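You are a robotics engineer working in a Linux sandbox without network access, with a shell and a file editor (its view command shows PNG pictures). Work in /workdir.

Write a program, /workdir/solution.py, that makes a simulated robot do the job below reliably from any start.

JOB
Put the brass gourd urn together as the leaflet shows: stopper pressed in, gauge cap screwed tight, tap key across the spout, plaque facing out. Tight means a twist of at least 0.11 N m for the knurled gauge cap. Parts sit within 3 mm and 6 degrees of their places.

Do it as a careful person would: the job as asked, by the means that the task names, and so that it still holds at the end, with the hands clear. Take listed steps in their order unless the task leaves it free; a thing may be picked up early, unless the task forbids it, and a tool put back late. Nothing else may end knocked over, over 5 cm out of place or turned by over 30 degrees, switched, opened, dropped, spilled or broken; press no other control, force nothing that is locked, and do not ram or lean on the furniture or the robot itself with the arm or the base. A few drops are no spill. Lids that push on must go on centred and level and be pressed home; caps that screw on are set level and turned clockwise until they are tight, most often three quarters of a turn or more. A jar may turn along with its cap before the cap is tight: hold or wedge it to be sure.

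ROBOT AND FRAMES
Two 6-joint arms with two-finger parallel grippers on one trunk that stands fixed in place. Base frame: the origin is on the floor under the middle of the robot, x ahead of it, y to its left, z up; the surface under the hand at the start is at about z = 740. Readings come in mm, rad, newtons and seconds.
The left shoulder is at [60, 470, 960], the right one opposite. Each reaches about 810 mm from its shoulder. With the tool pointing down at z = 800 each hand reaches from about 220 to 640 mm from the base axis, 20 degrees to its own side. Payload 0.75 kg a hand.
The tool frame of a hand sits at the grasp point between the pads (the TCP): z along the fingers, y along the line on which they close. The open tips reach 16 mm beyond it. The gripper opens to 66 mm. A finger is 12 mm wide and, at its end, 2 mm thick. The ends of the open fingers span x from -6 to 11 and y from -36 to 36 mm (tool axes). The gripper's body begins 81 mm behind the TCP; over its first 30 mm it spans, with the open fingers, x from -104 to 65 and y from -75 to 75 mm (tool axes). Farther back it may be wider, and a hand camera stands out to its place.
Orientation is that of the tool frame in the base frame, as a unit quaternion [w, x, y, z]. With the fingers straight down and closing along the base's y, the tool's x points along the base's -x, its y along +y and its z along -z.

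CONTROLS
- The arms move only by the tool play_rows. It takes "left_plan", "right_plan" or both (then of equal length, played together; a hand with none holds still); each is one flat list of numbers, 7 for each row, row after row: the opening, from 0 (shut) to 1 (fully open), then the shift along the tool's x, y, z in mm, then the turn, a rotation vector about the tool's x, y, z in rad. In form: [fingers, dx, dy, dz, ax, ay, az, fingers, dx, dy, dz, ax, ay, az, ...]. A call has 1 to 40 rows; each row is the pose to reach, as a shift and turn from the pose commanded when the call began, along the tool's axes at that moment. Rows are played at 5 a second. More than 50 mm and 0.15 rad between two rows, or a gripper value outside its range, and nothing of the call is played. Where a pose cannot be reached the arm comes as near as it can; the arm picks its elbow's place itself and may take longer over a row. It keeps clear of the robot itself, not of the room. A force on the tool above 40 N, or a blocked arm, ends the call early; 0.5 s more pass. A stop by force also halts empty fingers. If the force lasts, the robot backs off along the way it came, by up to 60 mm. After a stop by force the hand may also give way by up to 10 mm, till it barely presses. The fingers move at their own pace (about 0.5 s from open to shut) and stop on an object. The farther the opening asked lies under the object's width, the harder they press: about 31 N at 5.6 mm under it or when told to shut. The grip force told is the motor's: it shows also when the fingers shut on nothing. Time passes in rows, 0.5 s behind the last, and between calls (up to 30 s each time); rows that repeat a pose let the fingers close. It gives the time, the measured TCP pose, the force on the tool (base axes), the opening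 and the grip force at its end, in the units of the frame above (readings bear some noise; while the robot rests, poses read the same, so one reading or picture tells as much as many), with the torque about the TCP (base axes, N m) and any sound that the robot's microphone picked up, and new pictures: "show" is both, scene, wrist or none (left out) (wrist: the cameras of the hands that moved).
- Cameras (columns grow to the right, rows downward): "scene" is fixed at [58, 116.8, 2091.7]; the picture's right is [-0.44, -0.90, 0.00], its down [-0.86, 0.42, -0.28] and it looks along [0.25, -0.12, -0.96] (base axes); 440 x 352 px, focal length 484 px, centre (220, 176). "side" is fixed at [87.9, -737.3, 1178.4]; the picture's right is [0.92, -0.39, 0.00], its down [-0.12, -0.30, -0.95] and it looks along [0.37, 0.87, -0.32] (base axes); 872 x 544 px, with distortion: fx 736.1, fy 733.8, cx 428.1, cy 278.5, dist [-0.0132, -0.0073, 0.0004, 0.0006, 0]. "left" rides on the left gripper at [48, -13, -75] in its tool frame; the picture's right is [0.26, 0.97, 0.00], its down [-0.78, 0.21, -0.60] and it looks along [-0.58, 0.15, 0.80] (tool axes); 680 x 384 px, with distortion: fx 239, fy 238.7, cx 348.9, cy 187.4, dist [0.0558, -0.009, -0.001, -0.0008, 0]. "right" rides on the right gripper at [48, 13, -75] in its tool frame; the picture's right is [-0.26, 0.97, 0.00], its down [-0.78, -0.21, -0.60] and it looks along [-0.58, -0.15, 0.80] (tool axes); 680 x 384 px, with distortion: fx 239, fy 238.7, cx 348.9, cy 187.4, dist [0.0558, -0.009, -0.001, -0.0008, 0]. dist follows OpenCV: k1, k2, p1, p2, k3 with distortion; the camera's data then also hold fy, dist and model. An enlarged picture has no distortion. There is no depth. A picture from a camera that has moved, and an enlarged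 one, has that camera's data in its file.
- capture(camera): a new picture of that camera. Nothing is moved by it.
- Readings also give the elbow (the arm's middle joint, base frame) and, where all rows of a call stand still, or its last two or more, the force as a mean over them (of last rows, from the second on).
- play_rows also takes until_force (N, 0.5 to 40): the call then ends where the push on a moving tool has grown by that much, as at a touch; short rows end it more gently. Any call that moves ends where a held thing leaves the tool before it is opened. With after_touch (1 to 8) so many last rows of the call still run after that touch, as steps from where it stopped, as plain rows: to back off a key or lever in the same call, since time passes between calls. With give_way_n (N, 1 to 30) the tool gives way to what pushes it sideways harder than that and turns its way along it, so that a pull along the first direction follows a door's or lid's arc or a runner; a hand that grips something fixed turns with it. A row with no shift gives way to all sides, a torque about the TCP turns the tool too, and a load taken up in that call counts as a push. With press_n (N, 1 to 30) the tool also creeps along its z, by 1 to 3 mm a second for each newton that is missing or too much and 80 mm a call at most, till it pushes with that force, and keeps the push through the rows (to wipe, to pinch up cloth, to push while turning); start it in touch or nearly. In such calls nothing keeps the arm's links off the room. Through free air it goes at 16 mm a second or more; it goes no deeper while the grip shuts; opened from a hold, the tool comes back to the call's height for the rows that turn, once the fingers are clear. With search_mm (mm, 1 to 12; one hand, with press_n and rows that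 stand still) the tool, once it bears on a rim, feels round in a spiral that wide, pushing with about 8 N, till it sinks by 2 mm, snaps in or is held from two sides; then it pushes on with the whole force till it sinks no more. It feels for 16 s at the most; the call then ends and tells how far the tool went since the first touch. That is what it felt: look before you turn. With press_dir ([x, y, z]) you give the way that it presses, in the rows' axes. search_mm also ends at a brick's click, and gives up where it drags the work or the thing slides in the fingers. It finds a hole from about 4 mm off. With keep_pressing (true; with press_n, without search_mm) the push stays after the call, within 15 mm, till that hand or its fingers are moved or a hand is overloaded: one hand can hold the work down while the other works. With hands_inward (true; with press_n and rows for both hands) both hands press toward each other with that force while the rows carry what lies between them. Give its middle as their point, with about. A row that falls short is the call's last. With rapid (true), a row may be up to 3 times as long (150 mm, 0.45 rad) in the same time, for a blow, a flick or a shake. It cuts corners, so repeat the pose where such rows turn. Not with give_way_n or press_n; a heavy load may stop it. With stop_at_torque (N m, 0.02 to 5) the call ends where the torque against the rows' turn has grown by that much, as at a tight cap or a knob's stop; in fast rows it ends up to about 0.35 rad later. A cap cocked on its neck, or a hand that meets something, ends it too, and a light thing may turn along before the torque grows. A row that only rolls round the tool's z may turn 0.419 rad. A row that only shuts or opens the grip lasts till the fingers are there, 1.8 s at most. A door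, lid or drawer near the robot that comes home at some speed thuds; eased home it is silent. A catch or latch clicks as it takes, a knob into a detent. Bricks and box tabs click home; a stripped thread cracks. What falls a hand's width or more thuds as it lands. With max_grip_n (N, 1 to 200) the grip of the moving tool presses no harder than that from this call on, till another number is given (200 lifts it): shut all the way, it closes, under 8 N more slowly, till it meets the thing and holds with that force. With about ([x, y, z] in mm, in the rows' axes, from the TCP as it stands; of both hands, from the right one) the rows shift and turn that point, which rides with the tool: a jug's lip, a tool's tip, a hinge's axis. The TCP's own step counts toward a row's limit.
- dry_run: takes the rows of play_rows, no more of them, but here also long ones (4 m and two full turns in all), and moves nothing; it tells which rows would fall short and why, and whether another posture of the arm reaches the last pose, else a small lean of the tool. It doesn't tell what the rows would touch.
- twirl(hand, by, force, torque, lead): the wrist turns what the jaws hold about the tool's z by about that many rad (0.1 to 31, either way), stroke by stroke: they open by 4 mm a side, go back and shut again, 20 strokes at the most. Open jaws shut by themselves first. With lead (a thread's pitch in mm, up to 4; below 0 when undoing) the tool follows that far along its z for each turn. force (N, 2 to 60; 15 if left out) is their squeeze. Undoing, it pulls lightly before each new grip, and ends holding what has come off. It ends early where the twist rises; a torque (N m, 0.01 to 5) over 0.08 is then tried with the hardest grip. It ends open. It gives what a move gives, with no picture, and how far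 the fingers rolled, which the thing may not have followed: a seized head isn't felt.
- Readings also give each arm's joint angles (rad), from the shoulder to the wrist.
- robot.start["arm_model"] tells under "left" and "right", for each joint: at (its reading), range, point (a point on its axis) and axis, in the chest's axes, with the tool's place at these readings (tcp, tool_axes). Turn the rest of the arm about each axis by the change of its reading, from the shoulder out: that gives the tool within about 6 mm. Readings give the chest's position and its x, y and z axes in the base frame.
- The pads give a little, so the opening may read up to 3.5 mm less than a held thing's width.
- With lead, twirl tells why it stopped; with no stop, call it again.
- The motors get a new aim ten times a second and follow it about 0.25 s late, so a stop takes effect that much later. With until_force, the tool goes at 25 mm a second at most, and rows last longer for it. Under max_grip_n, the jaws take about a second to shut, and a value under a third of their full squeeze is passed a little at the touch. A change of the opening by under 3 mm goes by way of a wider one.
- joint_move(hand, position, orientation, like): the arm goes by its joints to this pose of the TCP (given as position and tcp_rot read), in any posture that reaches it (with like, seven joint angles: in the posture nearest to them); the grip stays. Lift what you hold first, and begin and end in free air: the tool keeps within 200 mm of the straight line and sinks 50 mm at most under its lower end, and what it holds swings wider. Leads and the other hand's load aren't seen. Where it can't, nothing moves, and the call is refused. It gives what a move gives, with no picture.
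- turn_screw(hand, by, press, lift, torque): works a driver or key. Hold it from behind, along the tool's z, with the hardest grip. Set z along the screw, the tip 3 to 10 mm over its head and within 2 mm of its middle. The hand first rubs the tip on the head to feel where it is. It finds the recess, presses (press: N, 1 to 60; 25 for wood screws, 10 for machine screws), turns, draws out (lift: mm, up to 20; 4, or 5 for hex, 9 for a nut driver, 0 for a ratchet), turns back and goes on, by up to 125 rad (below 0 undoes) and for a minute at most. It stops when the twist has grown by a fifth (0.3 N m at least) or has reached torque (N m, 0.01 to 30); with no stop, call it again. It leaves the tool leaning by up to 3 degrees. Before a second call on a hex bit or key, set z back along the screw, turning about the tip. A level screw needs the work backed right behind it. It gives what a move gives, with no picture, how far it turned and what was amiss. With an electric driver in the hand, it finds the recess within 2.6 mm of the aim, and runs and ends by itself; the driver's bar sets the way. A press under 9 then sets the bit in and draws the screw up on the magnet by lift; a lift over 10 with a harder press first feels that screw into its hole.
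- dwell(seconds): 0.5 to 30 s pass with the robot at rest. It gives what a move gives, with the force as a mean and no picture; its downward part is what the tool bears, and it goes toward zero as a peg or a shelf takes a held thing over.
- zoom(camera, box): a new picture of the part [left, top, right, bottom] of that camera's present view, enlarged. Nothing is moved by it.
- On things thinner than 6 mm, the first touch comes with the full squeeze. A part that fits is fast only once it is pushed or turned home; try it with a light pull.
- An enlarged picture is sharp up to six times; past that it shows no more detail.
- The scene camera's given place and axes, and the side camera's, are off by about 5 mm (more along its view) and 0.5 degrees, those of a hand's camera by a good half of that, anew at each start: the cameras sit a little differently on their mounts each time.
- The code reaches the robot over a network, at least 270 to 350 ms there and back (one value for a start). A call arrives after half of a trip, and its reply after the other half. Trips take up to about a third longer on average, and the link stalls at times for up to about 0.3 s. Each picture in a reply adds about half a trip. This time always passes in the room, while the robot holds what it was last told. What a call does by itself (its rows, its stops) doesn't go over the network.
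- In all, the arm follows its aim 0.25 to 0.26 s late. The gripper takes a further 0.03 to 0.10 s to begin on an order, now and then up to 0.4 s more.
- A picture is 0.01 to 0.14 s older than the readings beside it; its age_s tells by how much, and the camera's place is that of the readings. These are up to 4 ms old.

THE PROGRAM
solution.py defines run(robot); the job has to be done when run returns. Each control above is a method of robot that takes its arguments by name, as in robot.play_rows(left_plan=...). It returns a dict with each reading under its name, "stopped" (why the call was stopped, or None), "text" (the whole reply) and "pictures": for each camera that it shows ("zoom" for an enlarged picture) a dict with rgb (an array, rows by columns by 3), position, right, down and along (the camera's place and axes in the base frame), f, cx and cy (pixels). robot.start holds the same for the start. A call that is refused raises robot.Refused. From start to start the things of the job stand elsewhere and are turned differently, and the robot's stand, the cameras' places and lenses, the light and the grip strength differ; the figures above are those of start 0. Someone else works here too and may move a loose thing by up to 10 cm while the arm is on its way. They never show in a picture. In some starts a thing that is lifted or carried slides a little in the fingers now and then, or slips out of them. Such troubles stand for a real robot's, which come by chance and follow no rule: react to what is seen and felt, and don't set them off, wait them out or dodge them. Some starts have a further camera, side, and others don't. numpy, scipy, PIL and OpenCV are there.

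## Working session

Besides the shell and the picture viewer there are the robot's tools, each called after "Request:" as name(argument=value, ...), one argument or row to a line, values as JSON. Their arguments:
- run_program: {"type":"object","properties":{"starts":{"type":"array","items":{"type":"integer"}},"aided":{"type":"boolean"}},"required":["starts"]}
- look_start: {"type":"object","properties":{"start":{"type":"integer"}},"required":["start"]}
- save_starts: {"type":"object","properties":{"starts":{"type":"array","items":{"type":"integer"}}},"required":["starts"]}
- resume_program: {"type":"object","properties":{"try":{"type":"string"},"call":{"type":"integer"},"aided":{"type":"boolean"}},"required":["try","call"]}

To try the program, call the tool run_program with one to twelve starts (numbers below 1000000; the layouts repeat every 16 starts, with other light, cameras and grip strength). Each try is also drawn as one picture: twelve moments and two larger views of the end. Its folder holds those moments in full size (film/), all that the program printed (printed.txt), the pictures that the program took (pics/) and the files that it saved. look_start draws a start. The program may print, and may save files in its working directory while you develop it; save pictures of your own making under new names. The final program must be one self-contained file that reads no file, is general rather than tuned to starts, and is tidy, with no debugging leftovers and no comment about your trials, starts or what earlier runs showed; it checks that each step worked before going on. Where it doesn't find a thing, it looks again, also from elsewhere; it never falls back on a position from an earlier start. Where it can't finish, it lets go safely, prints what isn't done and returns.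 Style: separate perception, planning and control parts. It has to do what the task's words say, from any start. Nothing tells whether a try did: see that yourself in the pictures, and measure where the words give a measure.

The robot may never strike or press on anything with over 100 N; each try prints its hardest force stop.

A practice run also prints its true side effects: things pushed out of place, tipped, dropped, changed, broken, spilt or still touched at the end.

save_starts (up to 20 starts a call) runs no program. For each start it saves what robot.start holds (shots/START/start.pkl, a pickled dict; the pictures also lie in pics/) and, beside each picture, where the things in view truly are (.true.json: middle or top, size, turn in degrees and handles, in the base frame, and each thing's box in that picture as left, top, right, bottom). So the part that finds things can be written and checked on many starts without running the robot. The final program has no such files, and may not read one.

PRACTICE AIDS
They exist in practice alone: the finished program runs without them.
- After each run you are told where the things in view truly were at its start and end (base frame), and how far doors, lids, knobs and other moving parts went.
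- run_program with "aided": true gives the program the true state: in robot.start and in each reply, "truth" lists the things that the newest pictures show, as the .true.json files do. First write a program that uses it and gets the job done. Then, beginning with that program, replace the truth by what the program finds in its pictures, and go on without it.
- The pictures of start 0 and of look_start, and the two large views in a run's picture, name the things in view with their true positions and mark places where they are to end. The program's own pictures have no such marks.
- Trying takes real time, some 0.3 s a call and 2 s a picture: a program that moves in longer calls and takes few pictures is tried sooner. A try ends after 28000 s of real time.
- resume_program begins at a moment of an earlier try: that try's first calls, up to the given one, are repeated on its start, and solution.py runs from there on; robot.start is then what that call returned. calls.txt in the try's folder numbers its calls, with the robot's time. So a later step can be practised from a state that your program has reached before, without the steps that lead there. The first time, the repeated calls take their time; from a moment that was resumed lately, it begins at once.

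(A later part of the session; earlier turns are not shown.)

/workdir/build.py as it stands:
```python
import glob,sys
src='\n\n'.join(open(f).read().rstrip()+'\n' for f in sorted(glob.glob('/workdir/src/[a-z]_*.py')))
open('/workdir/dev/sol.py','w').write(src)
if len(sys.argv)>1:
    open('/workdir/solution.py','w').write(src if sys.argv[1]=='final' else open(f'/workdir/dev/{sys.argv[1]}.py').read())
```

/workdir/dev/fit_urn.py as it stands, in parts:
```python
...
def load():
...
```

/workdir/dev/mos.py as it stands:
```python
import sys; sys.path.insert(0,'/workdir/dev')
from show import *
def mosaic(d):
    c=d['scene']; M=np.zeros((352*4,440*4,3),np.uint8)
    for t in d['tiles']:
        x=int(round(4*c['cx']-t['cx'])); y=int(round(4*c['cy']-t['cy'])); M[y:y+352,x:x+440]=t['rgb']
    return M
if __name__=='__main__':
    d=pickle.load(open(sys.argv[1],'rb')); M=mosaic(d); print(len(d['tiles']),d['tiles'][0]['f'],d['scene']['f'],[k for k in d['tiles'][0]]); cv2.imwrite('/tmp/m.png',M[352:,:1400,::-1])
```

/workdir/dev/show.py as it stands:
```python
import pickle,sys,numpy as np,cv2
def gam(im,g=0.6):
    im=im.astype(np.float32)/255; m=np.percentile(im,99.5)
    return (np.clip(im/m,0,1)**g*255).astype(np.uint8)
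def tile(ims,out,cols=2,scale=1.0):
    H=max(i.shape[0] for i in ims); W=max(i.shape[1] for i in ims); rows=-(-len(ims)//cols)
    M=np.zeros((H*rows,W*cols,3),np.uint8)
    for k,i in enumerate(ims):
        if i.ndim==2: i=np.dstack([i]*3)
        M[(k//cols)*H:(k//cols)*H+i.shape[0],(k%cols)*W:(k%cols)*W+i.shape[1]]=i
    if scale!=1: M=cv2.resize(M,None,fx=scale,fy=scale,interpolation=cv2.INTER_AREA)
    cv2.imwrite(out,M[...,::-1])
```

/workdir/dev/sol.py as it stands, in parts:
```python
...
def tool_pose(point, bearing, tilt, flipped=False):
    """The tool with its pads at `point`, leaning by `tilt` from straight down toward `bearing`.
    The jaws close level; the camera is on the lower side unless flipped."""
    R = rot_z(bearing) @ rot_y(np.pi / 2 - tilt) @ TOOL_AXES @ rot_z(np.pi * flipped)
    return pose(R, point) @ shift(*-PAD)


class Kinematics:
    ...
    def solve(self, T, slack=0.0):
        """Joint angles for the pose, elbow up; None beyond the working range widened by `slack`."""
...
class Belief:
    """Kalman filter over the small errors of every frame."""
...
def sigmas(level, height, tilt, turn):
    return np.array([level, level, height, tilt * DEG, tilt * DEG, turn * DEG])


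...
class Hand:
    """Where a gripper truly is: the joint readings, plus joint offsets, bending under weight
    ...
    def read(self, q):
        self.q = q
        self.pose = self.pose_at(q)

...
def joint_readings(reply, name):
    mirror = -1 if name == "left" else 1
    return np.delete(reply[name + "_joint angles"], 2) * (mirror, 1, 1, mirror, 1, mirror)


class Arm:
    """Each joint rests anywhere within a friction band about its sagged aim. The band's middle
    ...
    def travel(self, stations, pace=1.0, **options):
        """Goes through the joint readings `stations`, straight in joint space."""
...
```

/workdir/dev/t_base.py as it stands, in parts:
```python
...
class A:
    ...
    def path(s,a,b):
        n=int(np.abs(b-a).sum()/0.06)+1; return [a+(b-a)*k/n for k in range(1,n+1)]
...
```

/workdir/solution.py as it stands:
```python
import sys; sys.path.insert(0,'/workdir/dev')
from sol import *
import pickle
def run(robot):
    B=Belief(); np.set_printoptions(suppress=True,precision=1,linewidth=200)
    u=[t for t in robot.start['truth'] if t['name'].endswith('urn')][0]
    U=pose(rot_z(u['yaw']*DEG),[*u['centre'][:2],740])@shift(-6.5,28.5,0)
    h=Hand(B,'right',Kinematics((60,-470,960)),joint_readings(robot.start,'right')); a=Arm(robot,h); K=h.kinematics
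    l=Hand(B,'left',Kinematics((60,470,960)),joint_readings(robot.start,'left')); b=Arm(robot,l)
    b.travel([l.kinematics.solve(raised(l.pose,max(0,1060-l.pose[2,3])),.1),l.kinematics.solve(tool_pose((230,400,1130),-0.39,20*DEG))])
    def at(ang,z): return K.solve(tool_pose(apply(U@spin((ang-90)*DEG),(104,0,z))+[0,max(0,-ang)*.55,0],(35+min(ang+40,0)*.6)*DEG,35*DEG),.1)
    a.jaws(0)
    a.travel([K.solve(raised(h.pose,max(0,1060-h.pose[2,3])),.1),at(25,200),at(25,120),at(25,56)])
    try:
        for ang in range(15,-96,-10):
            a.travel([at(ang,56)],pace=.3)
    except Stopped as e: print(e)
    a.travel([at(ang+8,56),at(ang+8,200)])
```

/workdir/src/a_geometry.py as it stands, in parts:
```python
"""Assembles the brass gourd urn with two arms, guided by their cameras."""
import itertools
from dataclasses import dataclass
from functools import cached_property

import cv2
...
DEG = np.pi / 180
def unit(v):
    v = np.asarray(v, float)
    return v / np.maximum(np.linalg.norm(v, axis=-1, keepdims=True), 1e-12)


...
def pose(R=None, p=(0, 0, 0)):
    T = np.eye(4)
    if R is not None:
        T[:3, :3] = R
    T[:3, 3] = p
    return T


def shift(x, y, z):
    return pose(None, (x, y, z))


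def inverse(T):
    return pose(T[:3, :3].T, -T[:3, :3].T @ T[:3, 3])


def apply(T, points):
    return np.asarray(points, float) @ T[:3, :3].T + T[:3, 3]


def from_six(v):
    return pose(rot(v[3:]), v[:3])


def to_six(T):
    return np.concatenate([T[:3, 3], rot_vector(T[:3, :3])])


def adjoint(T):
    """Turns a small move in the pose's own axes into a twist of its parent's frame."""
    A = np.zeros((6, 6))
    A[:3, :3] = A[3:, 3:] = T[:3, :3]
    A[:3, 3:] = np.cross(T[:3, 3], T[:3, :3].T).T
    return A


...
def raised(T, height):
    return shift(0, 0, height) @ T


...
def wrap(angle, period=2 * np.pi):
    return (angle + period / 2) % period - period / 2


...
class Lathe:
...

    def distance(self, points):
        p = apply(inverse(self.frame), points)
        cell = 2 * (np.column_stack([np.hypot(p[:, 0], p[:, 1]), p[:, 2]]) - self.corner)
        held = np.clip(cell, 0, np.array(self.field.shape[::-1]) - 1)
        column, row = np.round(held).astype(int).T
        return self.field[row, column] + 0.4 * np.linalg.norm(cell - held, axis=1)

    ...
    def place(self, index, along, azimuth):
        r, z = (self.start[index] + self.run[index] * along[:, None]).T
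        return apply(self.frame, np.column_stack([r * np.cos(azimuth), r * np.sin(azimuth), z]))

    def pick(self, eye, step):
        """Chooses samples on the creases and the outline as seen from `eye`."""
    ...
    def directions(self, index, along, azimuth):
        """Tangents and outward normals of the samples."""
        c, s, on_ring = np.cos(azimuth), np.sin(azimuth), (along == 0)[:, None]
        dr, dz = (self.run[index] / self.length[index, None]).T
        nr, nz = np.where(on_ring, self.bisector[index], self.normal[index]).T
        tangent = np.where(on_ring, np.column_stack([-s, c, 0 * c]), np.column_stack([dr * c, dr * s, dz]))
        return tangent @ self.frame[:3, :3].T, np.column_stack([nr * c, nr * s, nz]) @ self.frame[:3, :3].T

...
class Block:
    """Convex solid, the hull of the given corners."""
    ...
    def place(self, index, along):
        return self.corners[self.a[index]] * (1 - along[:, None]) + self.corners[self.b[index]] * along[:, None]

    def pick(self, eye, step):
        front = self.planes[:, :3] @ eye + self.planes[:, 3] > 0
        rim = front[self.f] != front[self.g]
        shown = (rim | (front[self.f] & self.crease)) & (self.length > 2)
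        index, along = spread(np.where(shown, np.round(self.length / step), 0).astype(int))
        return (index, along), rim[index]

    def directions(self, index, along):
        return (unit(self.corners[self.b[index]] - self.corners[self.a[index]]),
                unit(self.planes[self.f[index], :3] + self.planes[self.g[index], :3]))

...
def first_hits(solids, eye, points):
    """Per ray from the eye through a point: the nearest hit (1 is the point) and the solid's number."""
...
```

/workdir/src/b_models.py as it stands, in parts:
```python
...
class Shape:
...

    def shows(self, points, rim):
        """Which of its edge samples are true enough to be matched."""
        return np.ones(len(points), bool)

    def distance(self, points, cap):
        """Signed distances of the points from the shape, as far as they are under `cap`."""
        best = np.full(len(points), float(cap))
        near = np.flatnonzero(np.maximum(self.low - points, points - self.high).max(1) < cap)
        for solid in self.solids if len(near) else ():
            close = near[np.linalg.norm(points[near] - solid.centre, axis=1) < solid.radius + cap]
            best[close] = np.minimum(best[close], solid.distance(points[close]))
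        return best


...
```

```bash
cd /workdir && cat > src/e_vision.py <<'E'
# ======================================================================
# Perception II: matching a shape's edges to a picture
# ======================================================================

BINS = 8


def camera_pose(picture):
    u, _, vt = np.linalg.svd(np.column_stack([picture["right"], picture["down"], picture["along"]]))
    return pose(u @ vt, picture["position"])


def root(cov):
    values, vectors = np.linalg.eigh(cov)
    return vectors * np.sqrt(np.maximum(values, 0))


class View:
    """An undistorted picture, with the frame of the camera that took it."""

    def __init__(self, picture, camera):
        self.camera, self.focal = camera, float(picture["f"])
        self.centre = np.array([picture["cx"], picture["cy"]]) - 0.5
        self.rgb = picture["rgb"]
        self.size = np.array(self.rgb.shape[1::-1])
        self.lab = cv2.GaussianBlur(cv2.cvtColor(self.rgb.astype(np.float32) / 255, cv2.COLOR_RGB2Lab), (0, 0), 0.8)
        self.maps = {}

    def project(self, points):
        return points[..., :2] / np.maximum(points[..., 2:], 1) * self.focal + self.centre

    def inside(self, pixels, border=4):
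        return np.all((pixels > border) & (pixels < self.size - 1 - border), -1)

    def sample(self, image, pixels):
        pixels = np.asarray(pixels, np.float32)
        return cv2.remap(image, pixels[..., 0], pixels[..., 1], cv2.INTER_LINEAR, borderMode=cv2.BORDER_REPLICATE)

    @cached_property
    def gaps(self):
        """For each of some directions: how far each pixel lies from an edge that runs that way."""
        smooth = cv2.GaussianBlur(self.lab, (0, 0), 0.8)
        gx, gy = cv2.Sobel(smooth, -1, 1, 0, scale=1 / 8), cv2.Sobel(smooth, -1, 0, 1, scale=1 / 8)
        xx, xy, yy = (cv2.transform(a * b, np.ones((1, 3))) for a, b in ((gx, gx), (gx, gy), (gy, gy)))
        angle, strength = 0.5 * np.arctan2(2 * xy, xx - yy), np.sqrt(xx + yy)
        floor = 100 * max(0.5, 2.5 * np.median(strength[::4, ::4]))
        edges = cv2.Canny(*((100 * strength * f(angle)).astype(np.int16) for f in (np.cos, np.sin)),
                          floor, 1.8 * floor, L2gradient=True) > 0
        gaps = []
        for k in range(BINS):
            others = np.ones(edges.shape, np.uint8)
            others[edges] = np.abs(wrap(angle[edges] - k * np.pi / BINS, np.pi)) > 21 * DEG
            gaps.append(np.minimum(4 * cv2.distanceTransform(others, cv2.DIST_L2, 3), 255).astype(np.uint8))
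        return gaps

    def closeness(self, tolerance):
        """Per direction and pixel: how much nearer an edge is than is usual round there."""
        level = round(3 * np.log2(tolerance))
        if level not in self.maps:
            width = 2 ** (level / 3)
            table = np.round(127 * np.exp(-0.5 * (np.arange(256) / 4 / width) ** 2)).astype(np.uint8)
            near = [cv2.LUT(gap, table) for gap in self.gaps]
            usual = [cv2.blur(n, (int(10 * width) + 15,) * 2) for n in near]
            self.maps = {level: np.array([n.astype(np.int8) - (0.7 * u).astype(np.int8) for n, u in zip(near, usual)])}
            self.maps[level][:, [0, -1]] = self.maps[level][:, :, [0, -1]] = 0
        return self.maps[level]

    def rate(self, columns, rows, normals, tolerance):
        """Rates placings of an outline: one line of columns and rows for each."""
        width, height = self.size
        bins = np.round(np.arctan2(normals[:, 1], normals[:, 0]) * BINS / np.pi).astype(np.int32) % BINS
        cell = np.clip(rows + 0.5, 0, height - 1).astype(np.int32) + bins * np.int32(height)
        cell = cell * np.int32(width) + np.clip(columns + 0.5, 0, width - 1).astype(np.int32)
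        return self.closeness(tolerance).ravel()[cell].mean(1, dtype=np.float32) / 127

    def peaks(self, pixels, normals, reach):
        """The strongest edges across each sample: their offsets and how much each is to be trusted."""
        steps = np.arange(-reach - 2, reach + 3.0)
        across = pixels[:, None] + steps[:, None] * normals[:, None]
        tangent = (normals @ [[0, 1], [-1, 0]])[:, None]
        profile = sum(self.sample(self.lab, across + k * tangent) for k in range(-2, 3)) / 5
        slope = np.linalg.norm(profile[:, 2:] - profile[:, :-2], axis=2) / 2
        before, here, after = slope[:, :-2], slope[:, 1:-1], slope[:, 2:]
        strength = np.where((here > before) & (here >= after), here, 0)
        offset = steps[2:-2] + 0.5 * (before - after) / np.minimum(before - 2 * here + after, -1e-6)
        best = np.argsort(-strength, 1)[:, :4]
        offset, strength = np.take_along_axis(offset, best, 1), np.take_along_axis(strength, best, 1)
        return offset, np.clip((strength - 0.4) / 1.6, 0, 1) ** 0.7 * (strength / (strength[:, :1] + 1e-6)) ** 0.3


def uncovered(points, covers):
    """Which points (camera's axes) are not behind one of the covers, given as (shape, pose)."""
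    free, ways = np.ones(len(points), bool), unit(points)
    for shape, T in covers:
        centre = apply(T, shape.centre)
        near = np.flatnonzero(free & (centre @ centre - (ways @ centre) ** 2 < shape.radius ** 2))
        if len(near):
            back = inverse(T)
            free[near] = first_hits(shape.solids, back[:3, 3], apply(back, points[near]))[0] > 0.998
    return free


class Outline:
    """The edges that a view should show of a shape at the pose T (camera's axes)."""

    def __init__(self, view, shape, T, covers=(), samples=400):
        eye = inverse(T)[:3, 3]
        scale = max(apply(T, shape.centre)[2], 50) / view.focal
        step = np.clip(15 * shape.radius / samples, 4 * scale, 12 * scale + 1500 / samples)
        found = []
        for solid in shape.solids:
            where, rim = solid.pick(eye, step)
            found.append((solid.place(*where), *solid.directions(*where), rim))
        points, tangents, outward, rim = map(np.concatenate, zip(*found))
        seen = apply(T, points)
        keep = np.flatnonzero((seen[:, 2] > 25) & view.inside(view.project(seen)) & shape.shows(points, rim))
        keep = keep[first_hits(shape.solids, eye, points[keep] + 0.25 * outward[keep])[0] > 0.9995]
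        keep = keep[uncovered(apply(T, points[keep] + 0.25 * outward[keep]), covers)]
        self.points, self.seen, self.count = points[keep], seen[keep], len(keep)
        self.pixels = view.project(self.seen)
        self.extent = self.count * step / scale
        lens = np.concatenate([np.tile(np.eye(2), (self.count, 1, 1)), -self.seen[:, :2, None] / self.seen[:, 2:, None]], 2)
        lens = lens @ T[:3, :3] * (view.focal / self.seen[:, 2, None, None])
        self.normals = unit(np.einsum("nij,nj->ni", lens, tangents[keep])) @ [[0, -1], [1, 0]]
        self.motion = np.concatenate([lens, np.cross(self.points[:, None], lens)], 2)
        self.across = np.einsum("ni,nij->nj", self.normals, self.motion)
        self.swell = rim[keep] * np.sign(np.sum(self.across[:, :3] * outward[keep], 1)) * np.hypot(0.25, 0.1 / scale)

    def some(self, count):
        return np.linspace(0, self.count - 1, min(count, self.count)).astype(int)


def distinct_best(scores, places, apart, count):
    """The numbers of the best scores whose places lie apart."""
    scores, best = scores.copy(), []
    while len(best) < count and scores.max() > (0.6 * best[0][0] if best else 0):
        best.append((scores.max(), scores.argmax()))
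        scores[np.linalg.norm(places - places[best[-1][1]], axis=1) < apart] = 0
    return [number for _, number in best]


def likely_moves(view, outline, cov, budget=60000):
    """Tries a grid of moves within the covariance: the best few, and the grid's tolerance in pixels."""
    L, some = root(cov), outline.some(110)
    _, sizes, modes = np.linalg.svd(outline.across @ L / np.sqrt(outline.count), full_matrices=False)
    tolerance = 1.3
    while np.prod(2 * np.round(3 * sizes / tolerance) + 1) > budget:
        tolerance *= 1.15
    counts = np.round(3 * sizes / tolerance)
    grid = np.stack(np.meshgrid(*(np.arange(-n, n + 1) for n in counts)), -1).reshape(-1, 6) * tolerance
    unlikely = np.sum((grid / np.maximum(sizes, tolerance / 2)) ** 2, 1)
    grid, unlikely = grid[unlikely < 13], unlikely[unlikely < 13]
    moves = (grid / np.maximum(sizes, 1e-6) @ modes @ L.T).astype(np.float32)
    columns, rows = (moves @ outline.motion[some, k].T.astype(np.float32) + outline.pixels[some, k].astype(np.float32)
                     for k in (0, 1))
    scores = view.rate(columns, rows, outline.normals[some], tolerance) - 0.003 * unlikely
    return moves[distinct_best(scores, grid, 2.5 * tolerance, 3)].astype(float), tolerance


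class Match:
    """Draws a shape from the pose `start` onto the picture's edges, held by the covariance about `expected`."""

    def __init__(self, view, shape, start, expected, cov, covers, tolerance):
        self.pose, self.support = start, 0.0
        prior = np.eye(7)
        prior[:6, :6] = np.linalg.inv(cov + np.diag(sigmas(0.02, 0.02, 0.02, 0.02) ** 2))
        for reach, fine in ((int(2.5 * tolerance) + 3, 1.5), (4, 0.9)):
            self.outline = outline = Outline(view, shape, self.pose, covers)
            if outline.count < 15:
                return
            offsets, trust = view.peaks(outline.pixels, outline.normals, reach)
            J, move = np.column_stack([outline.across, outline.swell]), np.zeros(7)
            drawn = prior @ np.append(to_six(inverse(self.pose) @ expected), 0)
            for width in np.geomspace(max(reach / 2.5, fine), fine, 6):
                weights = trust * np.exp(-0.5 * ((offsets - (J @ move)[:, None]) / width) ** 2)
                best = np.arange(outline.count), weights.argmax(1)
                weighted = J.T * weights[best] / max(width, 1.2) ** 2
                info, pull = weighted @ J, weighted @ offsets[best]
                move = np.linalg.solve(info + prior, pull + drawn)
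            self.anchor, self.pose = self.pose, self.pose @ from_six(move[:6])
        self.weights, self.support = weights[best], float(weights[best].mean())
        share = info[:6, 6] / (info[6, 6] + 1)
        info, pull = info[:6, :6] - np.outer(share, info[6, :6]), pull[:6] - share * pull[6]
        damping = np.linalg.inv(np.eye(6) + info @ self.model_error(outline.points.mean(0)))
        self.info, self.pull = damping @ info, damping @ pull

    def model_error(self, middle):
        A = adjoint(shift(*middle))
        cov = A @ np.diag(sigmas(0.1, 0.1, 0.15, 0.15) ** 2) @ A.T
        sight = 0.002 * (middle - inverse(self.pose)[:3, 3])
        cov[:3, :3] += np.outer(sight, sight)
        return cov

    def evidence(self, expected, cov):
        """Log likelihood, up to a constant, that the thing lay within the covariance about `expected`."""
        slope = self.pull - self.info @ to_six(inverse(self.anchor) @ expected)
        widened = np.eye(6) + self.info @ cov
        return 0.5 * (slope @ cov @ np.linalg.solve(widened, slope) - np.linalg.slogdet(widened)[1])


def best_match(view, shape, expected, cov, covers):
    """The best supported match within the covariance; None if the view shows too little of the shape."""
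    outline = Outline(view, shape, expected, covers)
    if outline.count < 15 or outline.extent < 90:
        return None
    moves, tolerance = likely_moves(view, outline, cov)
    matches = [Match(view, shape, expected @ from_six(move), expected, cov, covers, tolerance) for move in moves]
    return max(matches or [Match(view, shape, expected, expected, cov, covers, 2)], key=lambda m: m.support)
E
python - <<'E'
import re
p='/workdir/src/a_geometry.py'; s=open(p).read()
s=s.replace("from dataclasses import dataclass\n","from dataclasses import dataclass\nfrom functools import cached_property\n")
open(p,'w').write(s)
p='/workdir/src/b_models.py'; s=open(p).read()
s=s.replace('''    def distance(self, points, cap):
        """Signed''','''    def shows(self, points, rim):
        """Which of its edge samples are true enough to be matched."""
        return np.ones(len(points), bool)

    def distance(self, points, cap):
        """Signed''')
open(p,'w').write(s)
E
python build.py
cat > dev/tv1.py <<'E'
from sol import *
from show import *
from mos import mosaic
import time
d=pickle.load(open('/workdir/runs/011_start5/log.pkl','rb')); c=d['scene']
M=mosaic(d); big=cv2.resize(c['rgb'],None,fx=4,fy=4,interpolation=cv2.INTER_CUBIC); e=M.sum(2)==0; M[e]=big[e]
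t=time.time(); v=View(dict(rgb=M,f=c['f']*4,cx=c['cx']*4,cy=c['cy']*4),None); print(time.time()-t); g=v.gaps; print(time.time()-t); v.closeness(3); print(time.time()-t)
E=np.min(g,0)==0; im=M.copy(); im[E]=(255,0,0); cv2.imwrite('/tmp/m.png',im[200:1050,400:1350,::-1])
E
cd dev && python tv1.py
```

```text
0.14867663383483887
0.4930758476257324
0.5391969680786133
```

View /tmp/m.png

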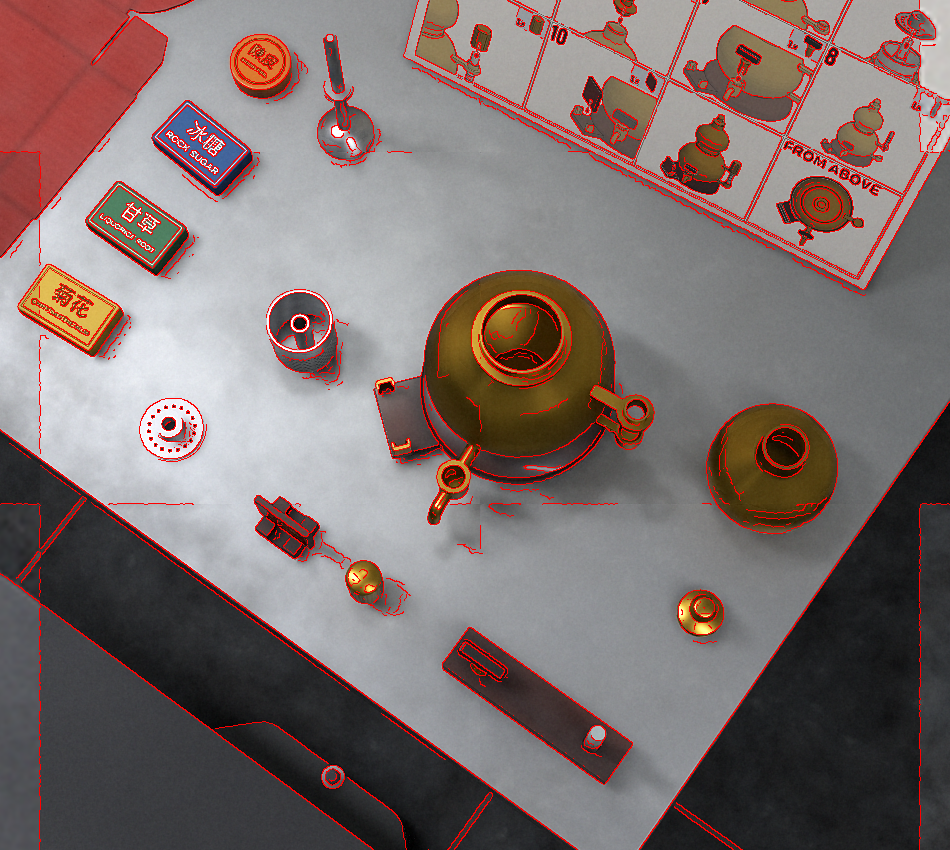

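```bash
cd /workdir && python - <<'E'
p='/workdir/src/a_geometry.py'; s=open(p).read()
s=s.replace('''    def distance(self, points):
        p = apply(inverse(self.frame), points)''','''    def moved(self, T):
        twin = copy.copy(self)
        twin.frame, twin.centre = T @ self.frame, apply(T, self.centre)
        return twin

    def distance(self, points):
        p = apply(inverse(self.frame), points)''')
s=s.replace('''    def distance(self, points):
        return (points @ self.sides''','''    def moved(self, T):
        return Block(self.corners, T, self.paint)

    def distance(self, points):
        return (points @ self.sides''')
s=s.replace("import itertools\n","import copy\nimport itertools\n")
open(p,'w').write(s)
E
cat > dev/t_collect.py <<'E'
import sys; sys.path.insert(0,'/workdir/dev')
from sol import *
import pickle
def run(robot):
    B=Belief(); arms=[]
    for n,side in (('left',1),('right',-1)):
        h=Hand(B,n,Kinematics((60,470*side,960)),joint_readings(robot.start,n)); a=Arm(robot,h); K=h.kinematics; arms.append(a)
        a.travel([K.solve(raised(h.pose,max(0,1060-h.pose[2,3])),.1),K.solve(tool_pose((230,400*side,1130),-0.39*side,20*DEG))])
    c=robot.start['pictures']['scene']; tiles=[]
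    for i in range(4):
        for j in range(4):
            P=np.array([(x,y,z) for x in range(240,761,40) for y in range(-380,421,40) for z in (740,890)])-c['position']
            u=c['cx']+c['f']*(P@c['right'])/(P@c['along']); v=c['cy']+c['f']*(P@c['down'])/(P@c['along'])
            if np.any((u//110==i)&(v//88==j)): tiles.append(robot.zoom(camera='scene',box=[110*i,88*j,110*i+110,88*j+88])['pictures']['zoom'])
    r=robot.capture(camera='scene'); out=dict(tiles=tiles,scene=r['pictures']['scene'],truth=r.get('truth'),truth0=robot.start['truth'],start=robot.start)
    out['views']=[]
    for a in arms:
        h=a.hand; K=h.kinematics; park=h.q
        a.travel([K.solve(tool_pose((330,170*h.side,1030),-0.7*h.side,35*DEG))])
        out['views'].append((h.name,a.reply,robot.zoom(camera=h.name,box=[0,0,680,384])['pictures']['zoom'],robot.zoom(camera=h.name,box=[200,60,440,300])['pictures']['zoom']))
        a.travel([park])
    print([v['rgb'].shape for v in out['views'][0][2:]])
    pickle.dump(out,open('log.pkl','wb'))
E
python build.py t_collect
```

```text
(no output)
```

Request:
run_program(
  starts=[1,4,9,11,12,14],
  aided=true,
)

```text
start 1: the program ran to its end; ended at 29 s after 23 calls; force stops 0; side effects: none; picture: runs/018_start1/film.png
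truly, at the start (base frame, mm): brass gourd urn middle [519.0, 11.0, 814.0], turned 0.0 degrees; riser stem middle [394.0, 199.0, 822.0], turned 70.0 degrees; herb basket middle [593.0, 170.0, 767.0], turned -38.0 degrees; spreader disc middle [308.0, 134.0, 748.0], turned -61.0 degrees; brass dome middle [544.0, -189.0, 792.0], turned 31.0 degrees; tap key middle [334.0, -125.0, 767.0], turned -90.0 degrees; sight tube middle [334.0, -225.0, 789.0], turned 90.0 degrees; red tea plaque middle [334.0, 60.0, 766.0], turned -90.0 degrees; brass stopper middle [375.0, -31.0, 759.0], turned -172.0 degrees; knurled gauge cap middle [437.0, -207.0, 758.0], turned 135.0 degrees; yellow packet middle [374.0, 305.0, 749.0], turned -86.0 degrees; green packet middle [459.0, 305.0, 749.0], turned -90.0 degrees
truly, at the end (base frame, mm): brass gourd urn middle [519.0, 11.0, 814.0], turned 0.0 degrees; riser stem middle [394.0, 199.0, 822.0], turned 70.0 degrees; herb basket middle [593.0, 170.0, 767.0], turned -38.0 degrees; spreader disc middle [308.0, 134.0, 748.0], turned -61.0 degrees; brass dome middle [544.0, -189.0, 792.0], turned 31.0 degrees; tap key middle [334.0, -125.0, 767.0], turned -90.0 degrees; sight tube middle [334.0, -225.0, 789.0], turned 90.0 degrees; red tea plaque middle [334.0, 60.0, 766.0], turned -90.0 degrees; brass stopper middle [375.0, -31.0, 759.0], turned -172.0 degrees; knurled gauge cap middle [437.0, -207.0, 758.0], turned 135.0 degrees; yellow packet middle [374.0, 305.0, 749.0], turned -86.0 degrees; red gift box right front ear middle [389.0, 404.0, 741.0], turned to -0.0 degrees (shut 90.0, open 0.0); red gift box inner wall middle [335.0, 530.0, 741.0], turned to -0.0 degrees (shut 90.0, open 0.0); red gift box wall top middle [363.0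, 530.0, 741.0], turned to -0.0 degrees (shut 90.0, open 0.0)
truly, parts that move: red gift box right front ear turns from 90 (shut) to 0 (open) degrees: -0 at the start, -0 to -0 on the way, -0 at the end; red gift box inner wall turns from 90 (shut) to 0 (open) degrees: -0 at the start, -0 to -0 on the way, -0 at the end; red gift box wall top turns from 90 (shut) to 0 (open) degrees: -0 at the start, -0 to -0 on the way, -0 at the end; red gift box front wall turns from 90 (shut) to 0 (open) degrees: -0 at the start, -0 to -0 on the way, -0 at the end; red gift box right side turns from 90 (shut) to 0 (open) degrees: 0 at the start, 0 to 0 on the way, 0 at the end
[(385, 680, 3), (385, 680, 3)]

start 4: the program ran to its end; ended at 28 s after 23 calls; force stops 0; side effects: none; picture: runs/018_start4/film.png
truly, at the start (base frame, mm): brass gourd urn middle [436.0, 19.0, 814.0], turned -90.0 degrees; riser stem middle [462.0, 178.0, 822.0], turned 3.0 degrees; herb basket middle [561.0, 230.0, 767.0], turned 95.0 degrees; spreader disc middle [336.0, 189.0, 748.0], turned -150.0 degrees; brass dome middle [583.0, -169.0, 792.0], turned 76.0 degrees; tap key middle [284.0, -75.0, 767.0], turned -90.0 degrees; sight tube middle [284.0, -175.0, 789.0], turned 90.0 degrees; red tea plaque middle [284.0, 110.0, 766.0], turned -90.0 degrees; brass stopper middle [429.0, -194.0, 759.0], turned -31.0 degrees; knurled gauge cap middle [626.0, 10.0, 758.0], turned -47.0 degrees; yellow packet middle [324.0, 355.0, 749.0], turned -86.0 degrees; green packet middle [409.0, 355.0, 749.0], turned -90.0 degrees; blue packet middle [494.0, 355.0, 749.0], turned -94.0 degrees; red gift box right front ear middle [339.0, 454.0, 741.0], turned to -0.0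 degrees (shut 90.0, open 0.0); orange tin middle [579.0, 360.0, 749.0], turned -90.0 degrees; red gift box right side middle [434.0, 454.0, 741.0], turned to 0.0 degrees (shut 90.0, open 0.0)
truly, at the end (base frame, mm): brass gourd urn middle [436.0, 19.0, 814.0], turned -90.0 degrees; riser stem middle [462.0, 178.0, 822.0], turned 3.0 degrees; herb basket middle [561.0, 230.0, 767.0], turned 95.0 degrees; spreader disc middle [336.0, 189.0, 748.0], turned -150.0 degrees; brass dome middle [583.0, -169.0, 792.0], turned 76.0 degrees; tap key middle [284.0, -75.0, 767.0], turned -90.0 degrees; sight tube middle [284.0, -175.0, 789.0], turned 90.0 degrees; red tea plaque middle [284.0, 110.0, 766.0], turned -90.0 degrees; brass stopper middle [429.0, -194.0, 759.0], turned -31.0 degrees; knurled gauge cap middle [626.0, 10.0, 758.0], turned -47.0 degrees; yellow packet middle [324.0, 355.0, 749.0], turned -86.0 degrees; red gift box right front ear middle [339.0, 454.0, 741.0], turned to -0.0 degrees (shut 90.0, open 0.0); green packet middle [409.0, 355.0, 749.0], turned -90.0 degrees
truly, parts that move: red gift box right front ear turns from 90 (shut) to 0 (open) degrees: -0 at the start, -0 to -0 on the way, -0 at the end; red gift box right side turns from 90 (shut) to 0 (open) degrees: 0 at the start, 0 to 0 on the way, 0 at the end; red gift box inner wall turns from 90 (shut) to 0 (open) degrees: -0 at the start, -0 to -0 on the way, -0 at the end
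[(385, 680, 3), (385, 680, 3)]

start 9: the program ran to its end; ended at 27 s after 23 calls; force stops 0; side effects: none; picture: runs/018_start9/film.png
truly, at the start (base frame, mm): brass gourd urn middle [520.0, 113.0, 814.0], turned -172.0 degrees; riser stem middle [612.0, 298.0, 822.0], turned 108.0 degrees; herb basket middle [486.0, 293.0, 767.0], turned 7.0 degrees; spreader disc middle [386.0, 367.0, 748.0], turned 164.0 degrees; brass dome middle [524.0, -76.0, 792.0], turned -171.0 degrees; tap key middle [334.0, 25.0, 767.0], turned -90.0 degrees; sight tube middle [334.0, -75.0, 789.0], turned 90.0 degrees; red tea plaque middle [334.0, 210.0, 766.0], turned -90.0 degrees; brass stopper middle [345.0, 90.0, 759.0], turned 77.0 degrees; knurled gauge cap middle [286.0, 111.0, 758.0], turned 106.0 degrees; yellow packet middle [374.0, 455.0, 749.0], turned -86.0 degrees; green packet middle [459.0, 455.0, 749.0], turned -90.0 degrees
truly, at the end (base frame, mm): brass gourd urn middle [520.0, 113.0, 814.0], turned -172.0 degrees; riser stem middle [612.0, 298.0, 822.0], turned 108.0 degrees; herb basket middle [486.0, 293.0, 767.0], turned 7.0 degrees; spreader disc middle [386.0, 367.0, 748.0], turned 164.0 degrees; brass dome middle [524.0, -76.0, 792.0], turned -171.0 degrees; tap key middle [334.0, 25.0, 767.0], turned -90.0 degrees; sight tube middle [334.0, -75.0, 789.0], turned 90.0 degrees; red tea plaque middle [334.0, 210.0, 766.0], turned -90.0 degrees; brass stopper middle [345.0, 90.0, 759.0], turned 77.0 degrees; knurled gauge cap middle [286.0, 111.0, 758.0], turned 106.0 degrees; yellow packet middle [374.0, 455.0, 749.0], turned -86.0 degrees
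[(385, 680, 3), (385, 680, 3)]

start 11: the program ran to its end; ended at 29 s after 24 calls; force stops 0; side effects: none; picture: runs/018_start11/film.png
truly, at the start (base frame, mm): brass gourd urn middle [465.0, 18.0, 814.0], turned 180.0 degrees; riser stem middle [554.0, 221.0, 822.0], turned -26.0 degrees; herb basket middle [469.0, 226.0, 767.0], turned 52.0 degrees; spreader disc middle [375.0, 218.0, 748.0], turned 120.0 degrees; brass dome middle [570.0, -162.0, 792.0], turned -85.0 degrees; tap key middle [284.0, -75.0, 767.0], turned -90.0 degrees; sight tube middle [284.0, -175.0, 789.0], turned 90.0 degrees; red tea plaque middle [284.0, 110.0, 766.0], turned -90.0 degrees; brass stopper middle [437.0, -125.0, 759.0], turned 74.0 degrees; knurled gauge cap middle [356.0, -184.0, 758.0], turned -146.0 degrees; yellow packet middle [324.0, 355.0, 749.0], turned -86.0 degrees; green packet middle [409.0, 355.0, 749.0], turned -90.0 degrees; blue packet middle [494.0, 355.0, 749.0], turned -94.0 degrees
truly, at the end (base frame, mm): brass gourd urn middle [465.0, 18.0, 814.0], turned 180.0 degrees; riser stem middle [554.0, 221.0, 822.0], turned -26.0 degrees; herb basket middle [469.0, 226.0, 767.0], turned 52.0 degrees; spreader disc middle [375.0, 218.0, 748.0], turned 120.0 degrees; brass dome middle [570.0, -162.0, 792.0], turned -85.0 degrees; tap key middle [284.0, -75.0, 767.0], turned -90.0 degrees; sight tube middle [284.0, -175.0, 789.0], turned 90.0 degrees; red tea plaque middle [284.0, 110.0, 766.0], turned -90.0 degrees; brass stopper middle [437.0, -125.0, 759.0], turned 74.0 degrees; knurled gauge cap middle [356.0, -184.0, 758.0], turned -146.0 degrees; yellow packet middle [324.0, 355.0, 749.0], turned -86.0 degrees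; red gift box right front ear middle [339.0, 454.0, 741.0], turned to -0.0 degrees (shut 90.0, open 0.0); green packet middle [409.0, 355.0, 749.0], turned -90.0 degrees; red gift box inner wall middle [285.0, 580.0, 741.0], turned to -0.0 degrees (shut 90.0, open 0.0); red gift box wall top middle [313.0, 580.0, 741.0], turned to -0.0 degrees (shut 90.0, open 0.0)
truly, parts that move: red gift box right front ear turns from 90 (shut) to 0 (open) degrees: -0 at the start, -0 to -0 on the way, -0 at the end; red gift box inner wall turns from 90 (shut) to 0 (open) degrees: -0 at the start, -0 to -0 on the way, -0 at the end; red gift box wall top turns from 90 (shut) to 0 (open) degrees: -0 at the start, -0 to -0 on the way, -0 at the end; red gift box right side turns from 90 (shut) to 0 (open) degrees: 0 at the start, 0 to 0 on the way, 0 at the end
[(385, 680, 3), (385, 680, 3)]

start 12: the program ran to its end; ended at 28 s after 23 calls; force stops 0; side effects: none; picture: runs/018_start12/film.png
truly, at the start (base frame, mm): brass gourd urn middle [487.0, 113.0, 814.0], turned -87.0 degrees; riser stem middle [547.0, 314.0, 822.0], turned -135.0 degrees; herb basket middle [322.0, 83.0, 767.0], turned -102.0 degrees; spreader disc middle [457.0, 287.0, 748.0], turned 33.0 degrees; brass dome middle [590.0, -100.0, 792.0], turned 85.0 degrees; tap key middle [334.0, -25.0, 767.0], turned -90.0 degrees; sight tube middle [334.0, -125.0, 789.0], turned 90.0 degrees; red tea plaque middle [334.0, 160.0, 766.0], turned -90.0 degrees; brass stopper middle [451.0, -105.0, 759.0], turned -2.0 degrees; knurled gauge cap middle [402.0, -42.0, 758.0], turned -4.0 degrees
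truly, at the end (base frame, mm): brass gourd urn middle [487.0, 113.0, 814.0], turned -87.0 degrees; riser stem middle [547.0, 314.0, 822.0], turned -135.0 degrees; herb basket middle [322.0, 83.0, 767.0], turned -102.0 degrees; spreader disc middle [457.0, 287.0, 748.0], turned 33.0 degrees; brass dome middle [590.0, -100.0, 792.0], turned 85.0 degrees; tap key middle [334.0, -25.0, 767.0], turned -90.0 degrees; sight tube middle [334.0, -125.0, 789.0], turned 90.0 degrees; red tea plaque middle [334.0, 160.0, 766.0], turned -90.0 degrees; brass stopper middle [451.0, -105.0, 759.0], turned -2.0 degrees; knurled gauge cap middle [402.0, -42.0, 758.0], turned -4.0 degrees; yellow packet middle [374.0, 405.0, 749.0], turned -86.0 degrees; red gift box right front ear middle [389.0, 504.0, 741.0], turned to -0.0 degrees (shut 90.0, open 0.0)
truly, parts that move: red gift box right front ear turns from 90 (shut) to 0 (open) degrees: -0 at the start, -0 to -0 on the way, -0 at the end
[(385, 680, 3), (385, 680, 3)]

start 14: the program ran to its end; ended at 30 s after 24 calls; force stops 0; side effects: none; picture: runs/018_start14/film.png
truly, at the start (base frame, mm): brass gourd urn middle [467.0, 37.0, 814.0], turned 91.0 degrees; riser stem middle [437.0, 254.0, 822.0], turned -90.0 degrees; herb basket middle [512.0, 209.0, 767.0], turned 108.0 degrees; spreader disc middle [311.0, 180.0, 748.0], turned 10.0 degrees; brass dome middle [550.0, -165.0, 792.0], turned 174.0 degrees; tap key middle [284.0, -75.0, 767.0], turned -90.0 degrees; sight tube middle [284.0, -175.0, 789.0], turned 90.0 degrees; red tea plaque middle [284.0, 110.0, 766.0], turned -90.0 degrees; brass stopper middle [446.0, -192.0, 759.0], turned 169.0 degrees; knurled gauge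 cap middle [347.0, -133.0, 758.0], turned -31.0 degrees; yellow packet middle [324.0, 355.0, 749.0], turned -86.0 degrees; green packet middle [409.0, 355.0, 749.0], turned -90.0 degrees; blue packet middle [494.0, 355.0, 749.0], turned -94.0 degrees; gourd urn leaflet middle [723.0, 60.0, 873.0], turned -88.0 degrees
truly, at the end (base frame, mm): brass gourd urn middle [467.0, 37.0, 814.0], turned 91.0 degrees; riser stem middle [437.0, 254.0, 822.0], turned -90.0 degrees; herb basket middle [512.0, 209.0, 767.0], turned 108.0 degrees; spreader disc middle [311.0, 180.0, 748.0], turned 10.0 degrees; brass dome middle [550.0, -165.0, 792.0], turned 174.0 degrees; tap key middle [284.0, -75.0, 767.0], turned -90.0 degrees; sight tube middle [284.0, -175.0, 789.0], turned 90.0 degrees; red tea plaque middle [284.0, 110.0, 766.0], turned -90.0 degrees; brass stopper middle [446.0, -192.0, 759.0], turned 169.0 degrees; knurled gauge cap middle [347.0, -133.0, 758.0], turned -31.0 degrees; yellow packet middle [324.0, 355.0, 749.0], turned -86.0 degrees; red gift box right front ear middle [339.0, 454.0, 741.0], turned to -0.0 degrees (shut 90.0, open 0.0); green packet middle [409.0, 355.0, 749.0], turned -90.0 degrees; red gift box inner wall middle [285.0, 580.0, 741.0], turned to -0.0 degrees (shut 90.0, open 0.0); red gift box wall top middle [313.0, 580.0, 741.0], turned to -0.0 degrees (shut 90.0, open 0.0)
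truly, parts that move: red gift box right front ear turns from 90 (shut) to 0 (open) degrees: -0 at the start, -0 to -0 on the way, -0 at the end; red gift box inner wall turns from 90 (shut) to 0 (open) degrees: -0 at the start, -0 to -0 on the way, -0 at the end; red gift box wall top turns from 90 (shut) to 0 (open) degrees: -0 at the start, -0 to -0 on the way, -0 at the end; red gift box right side turns from 90 (shut) to 0 (open) degrees: 0 at the start, 0 to 0 on the way, 0 at the end
[(385, 680, 3), (385, 680, 3)]
```

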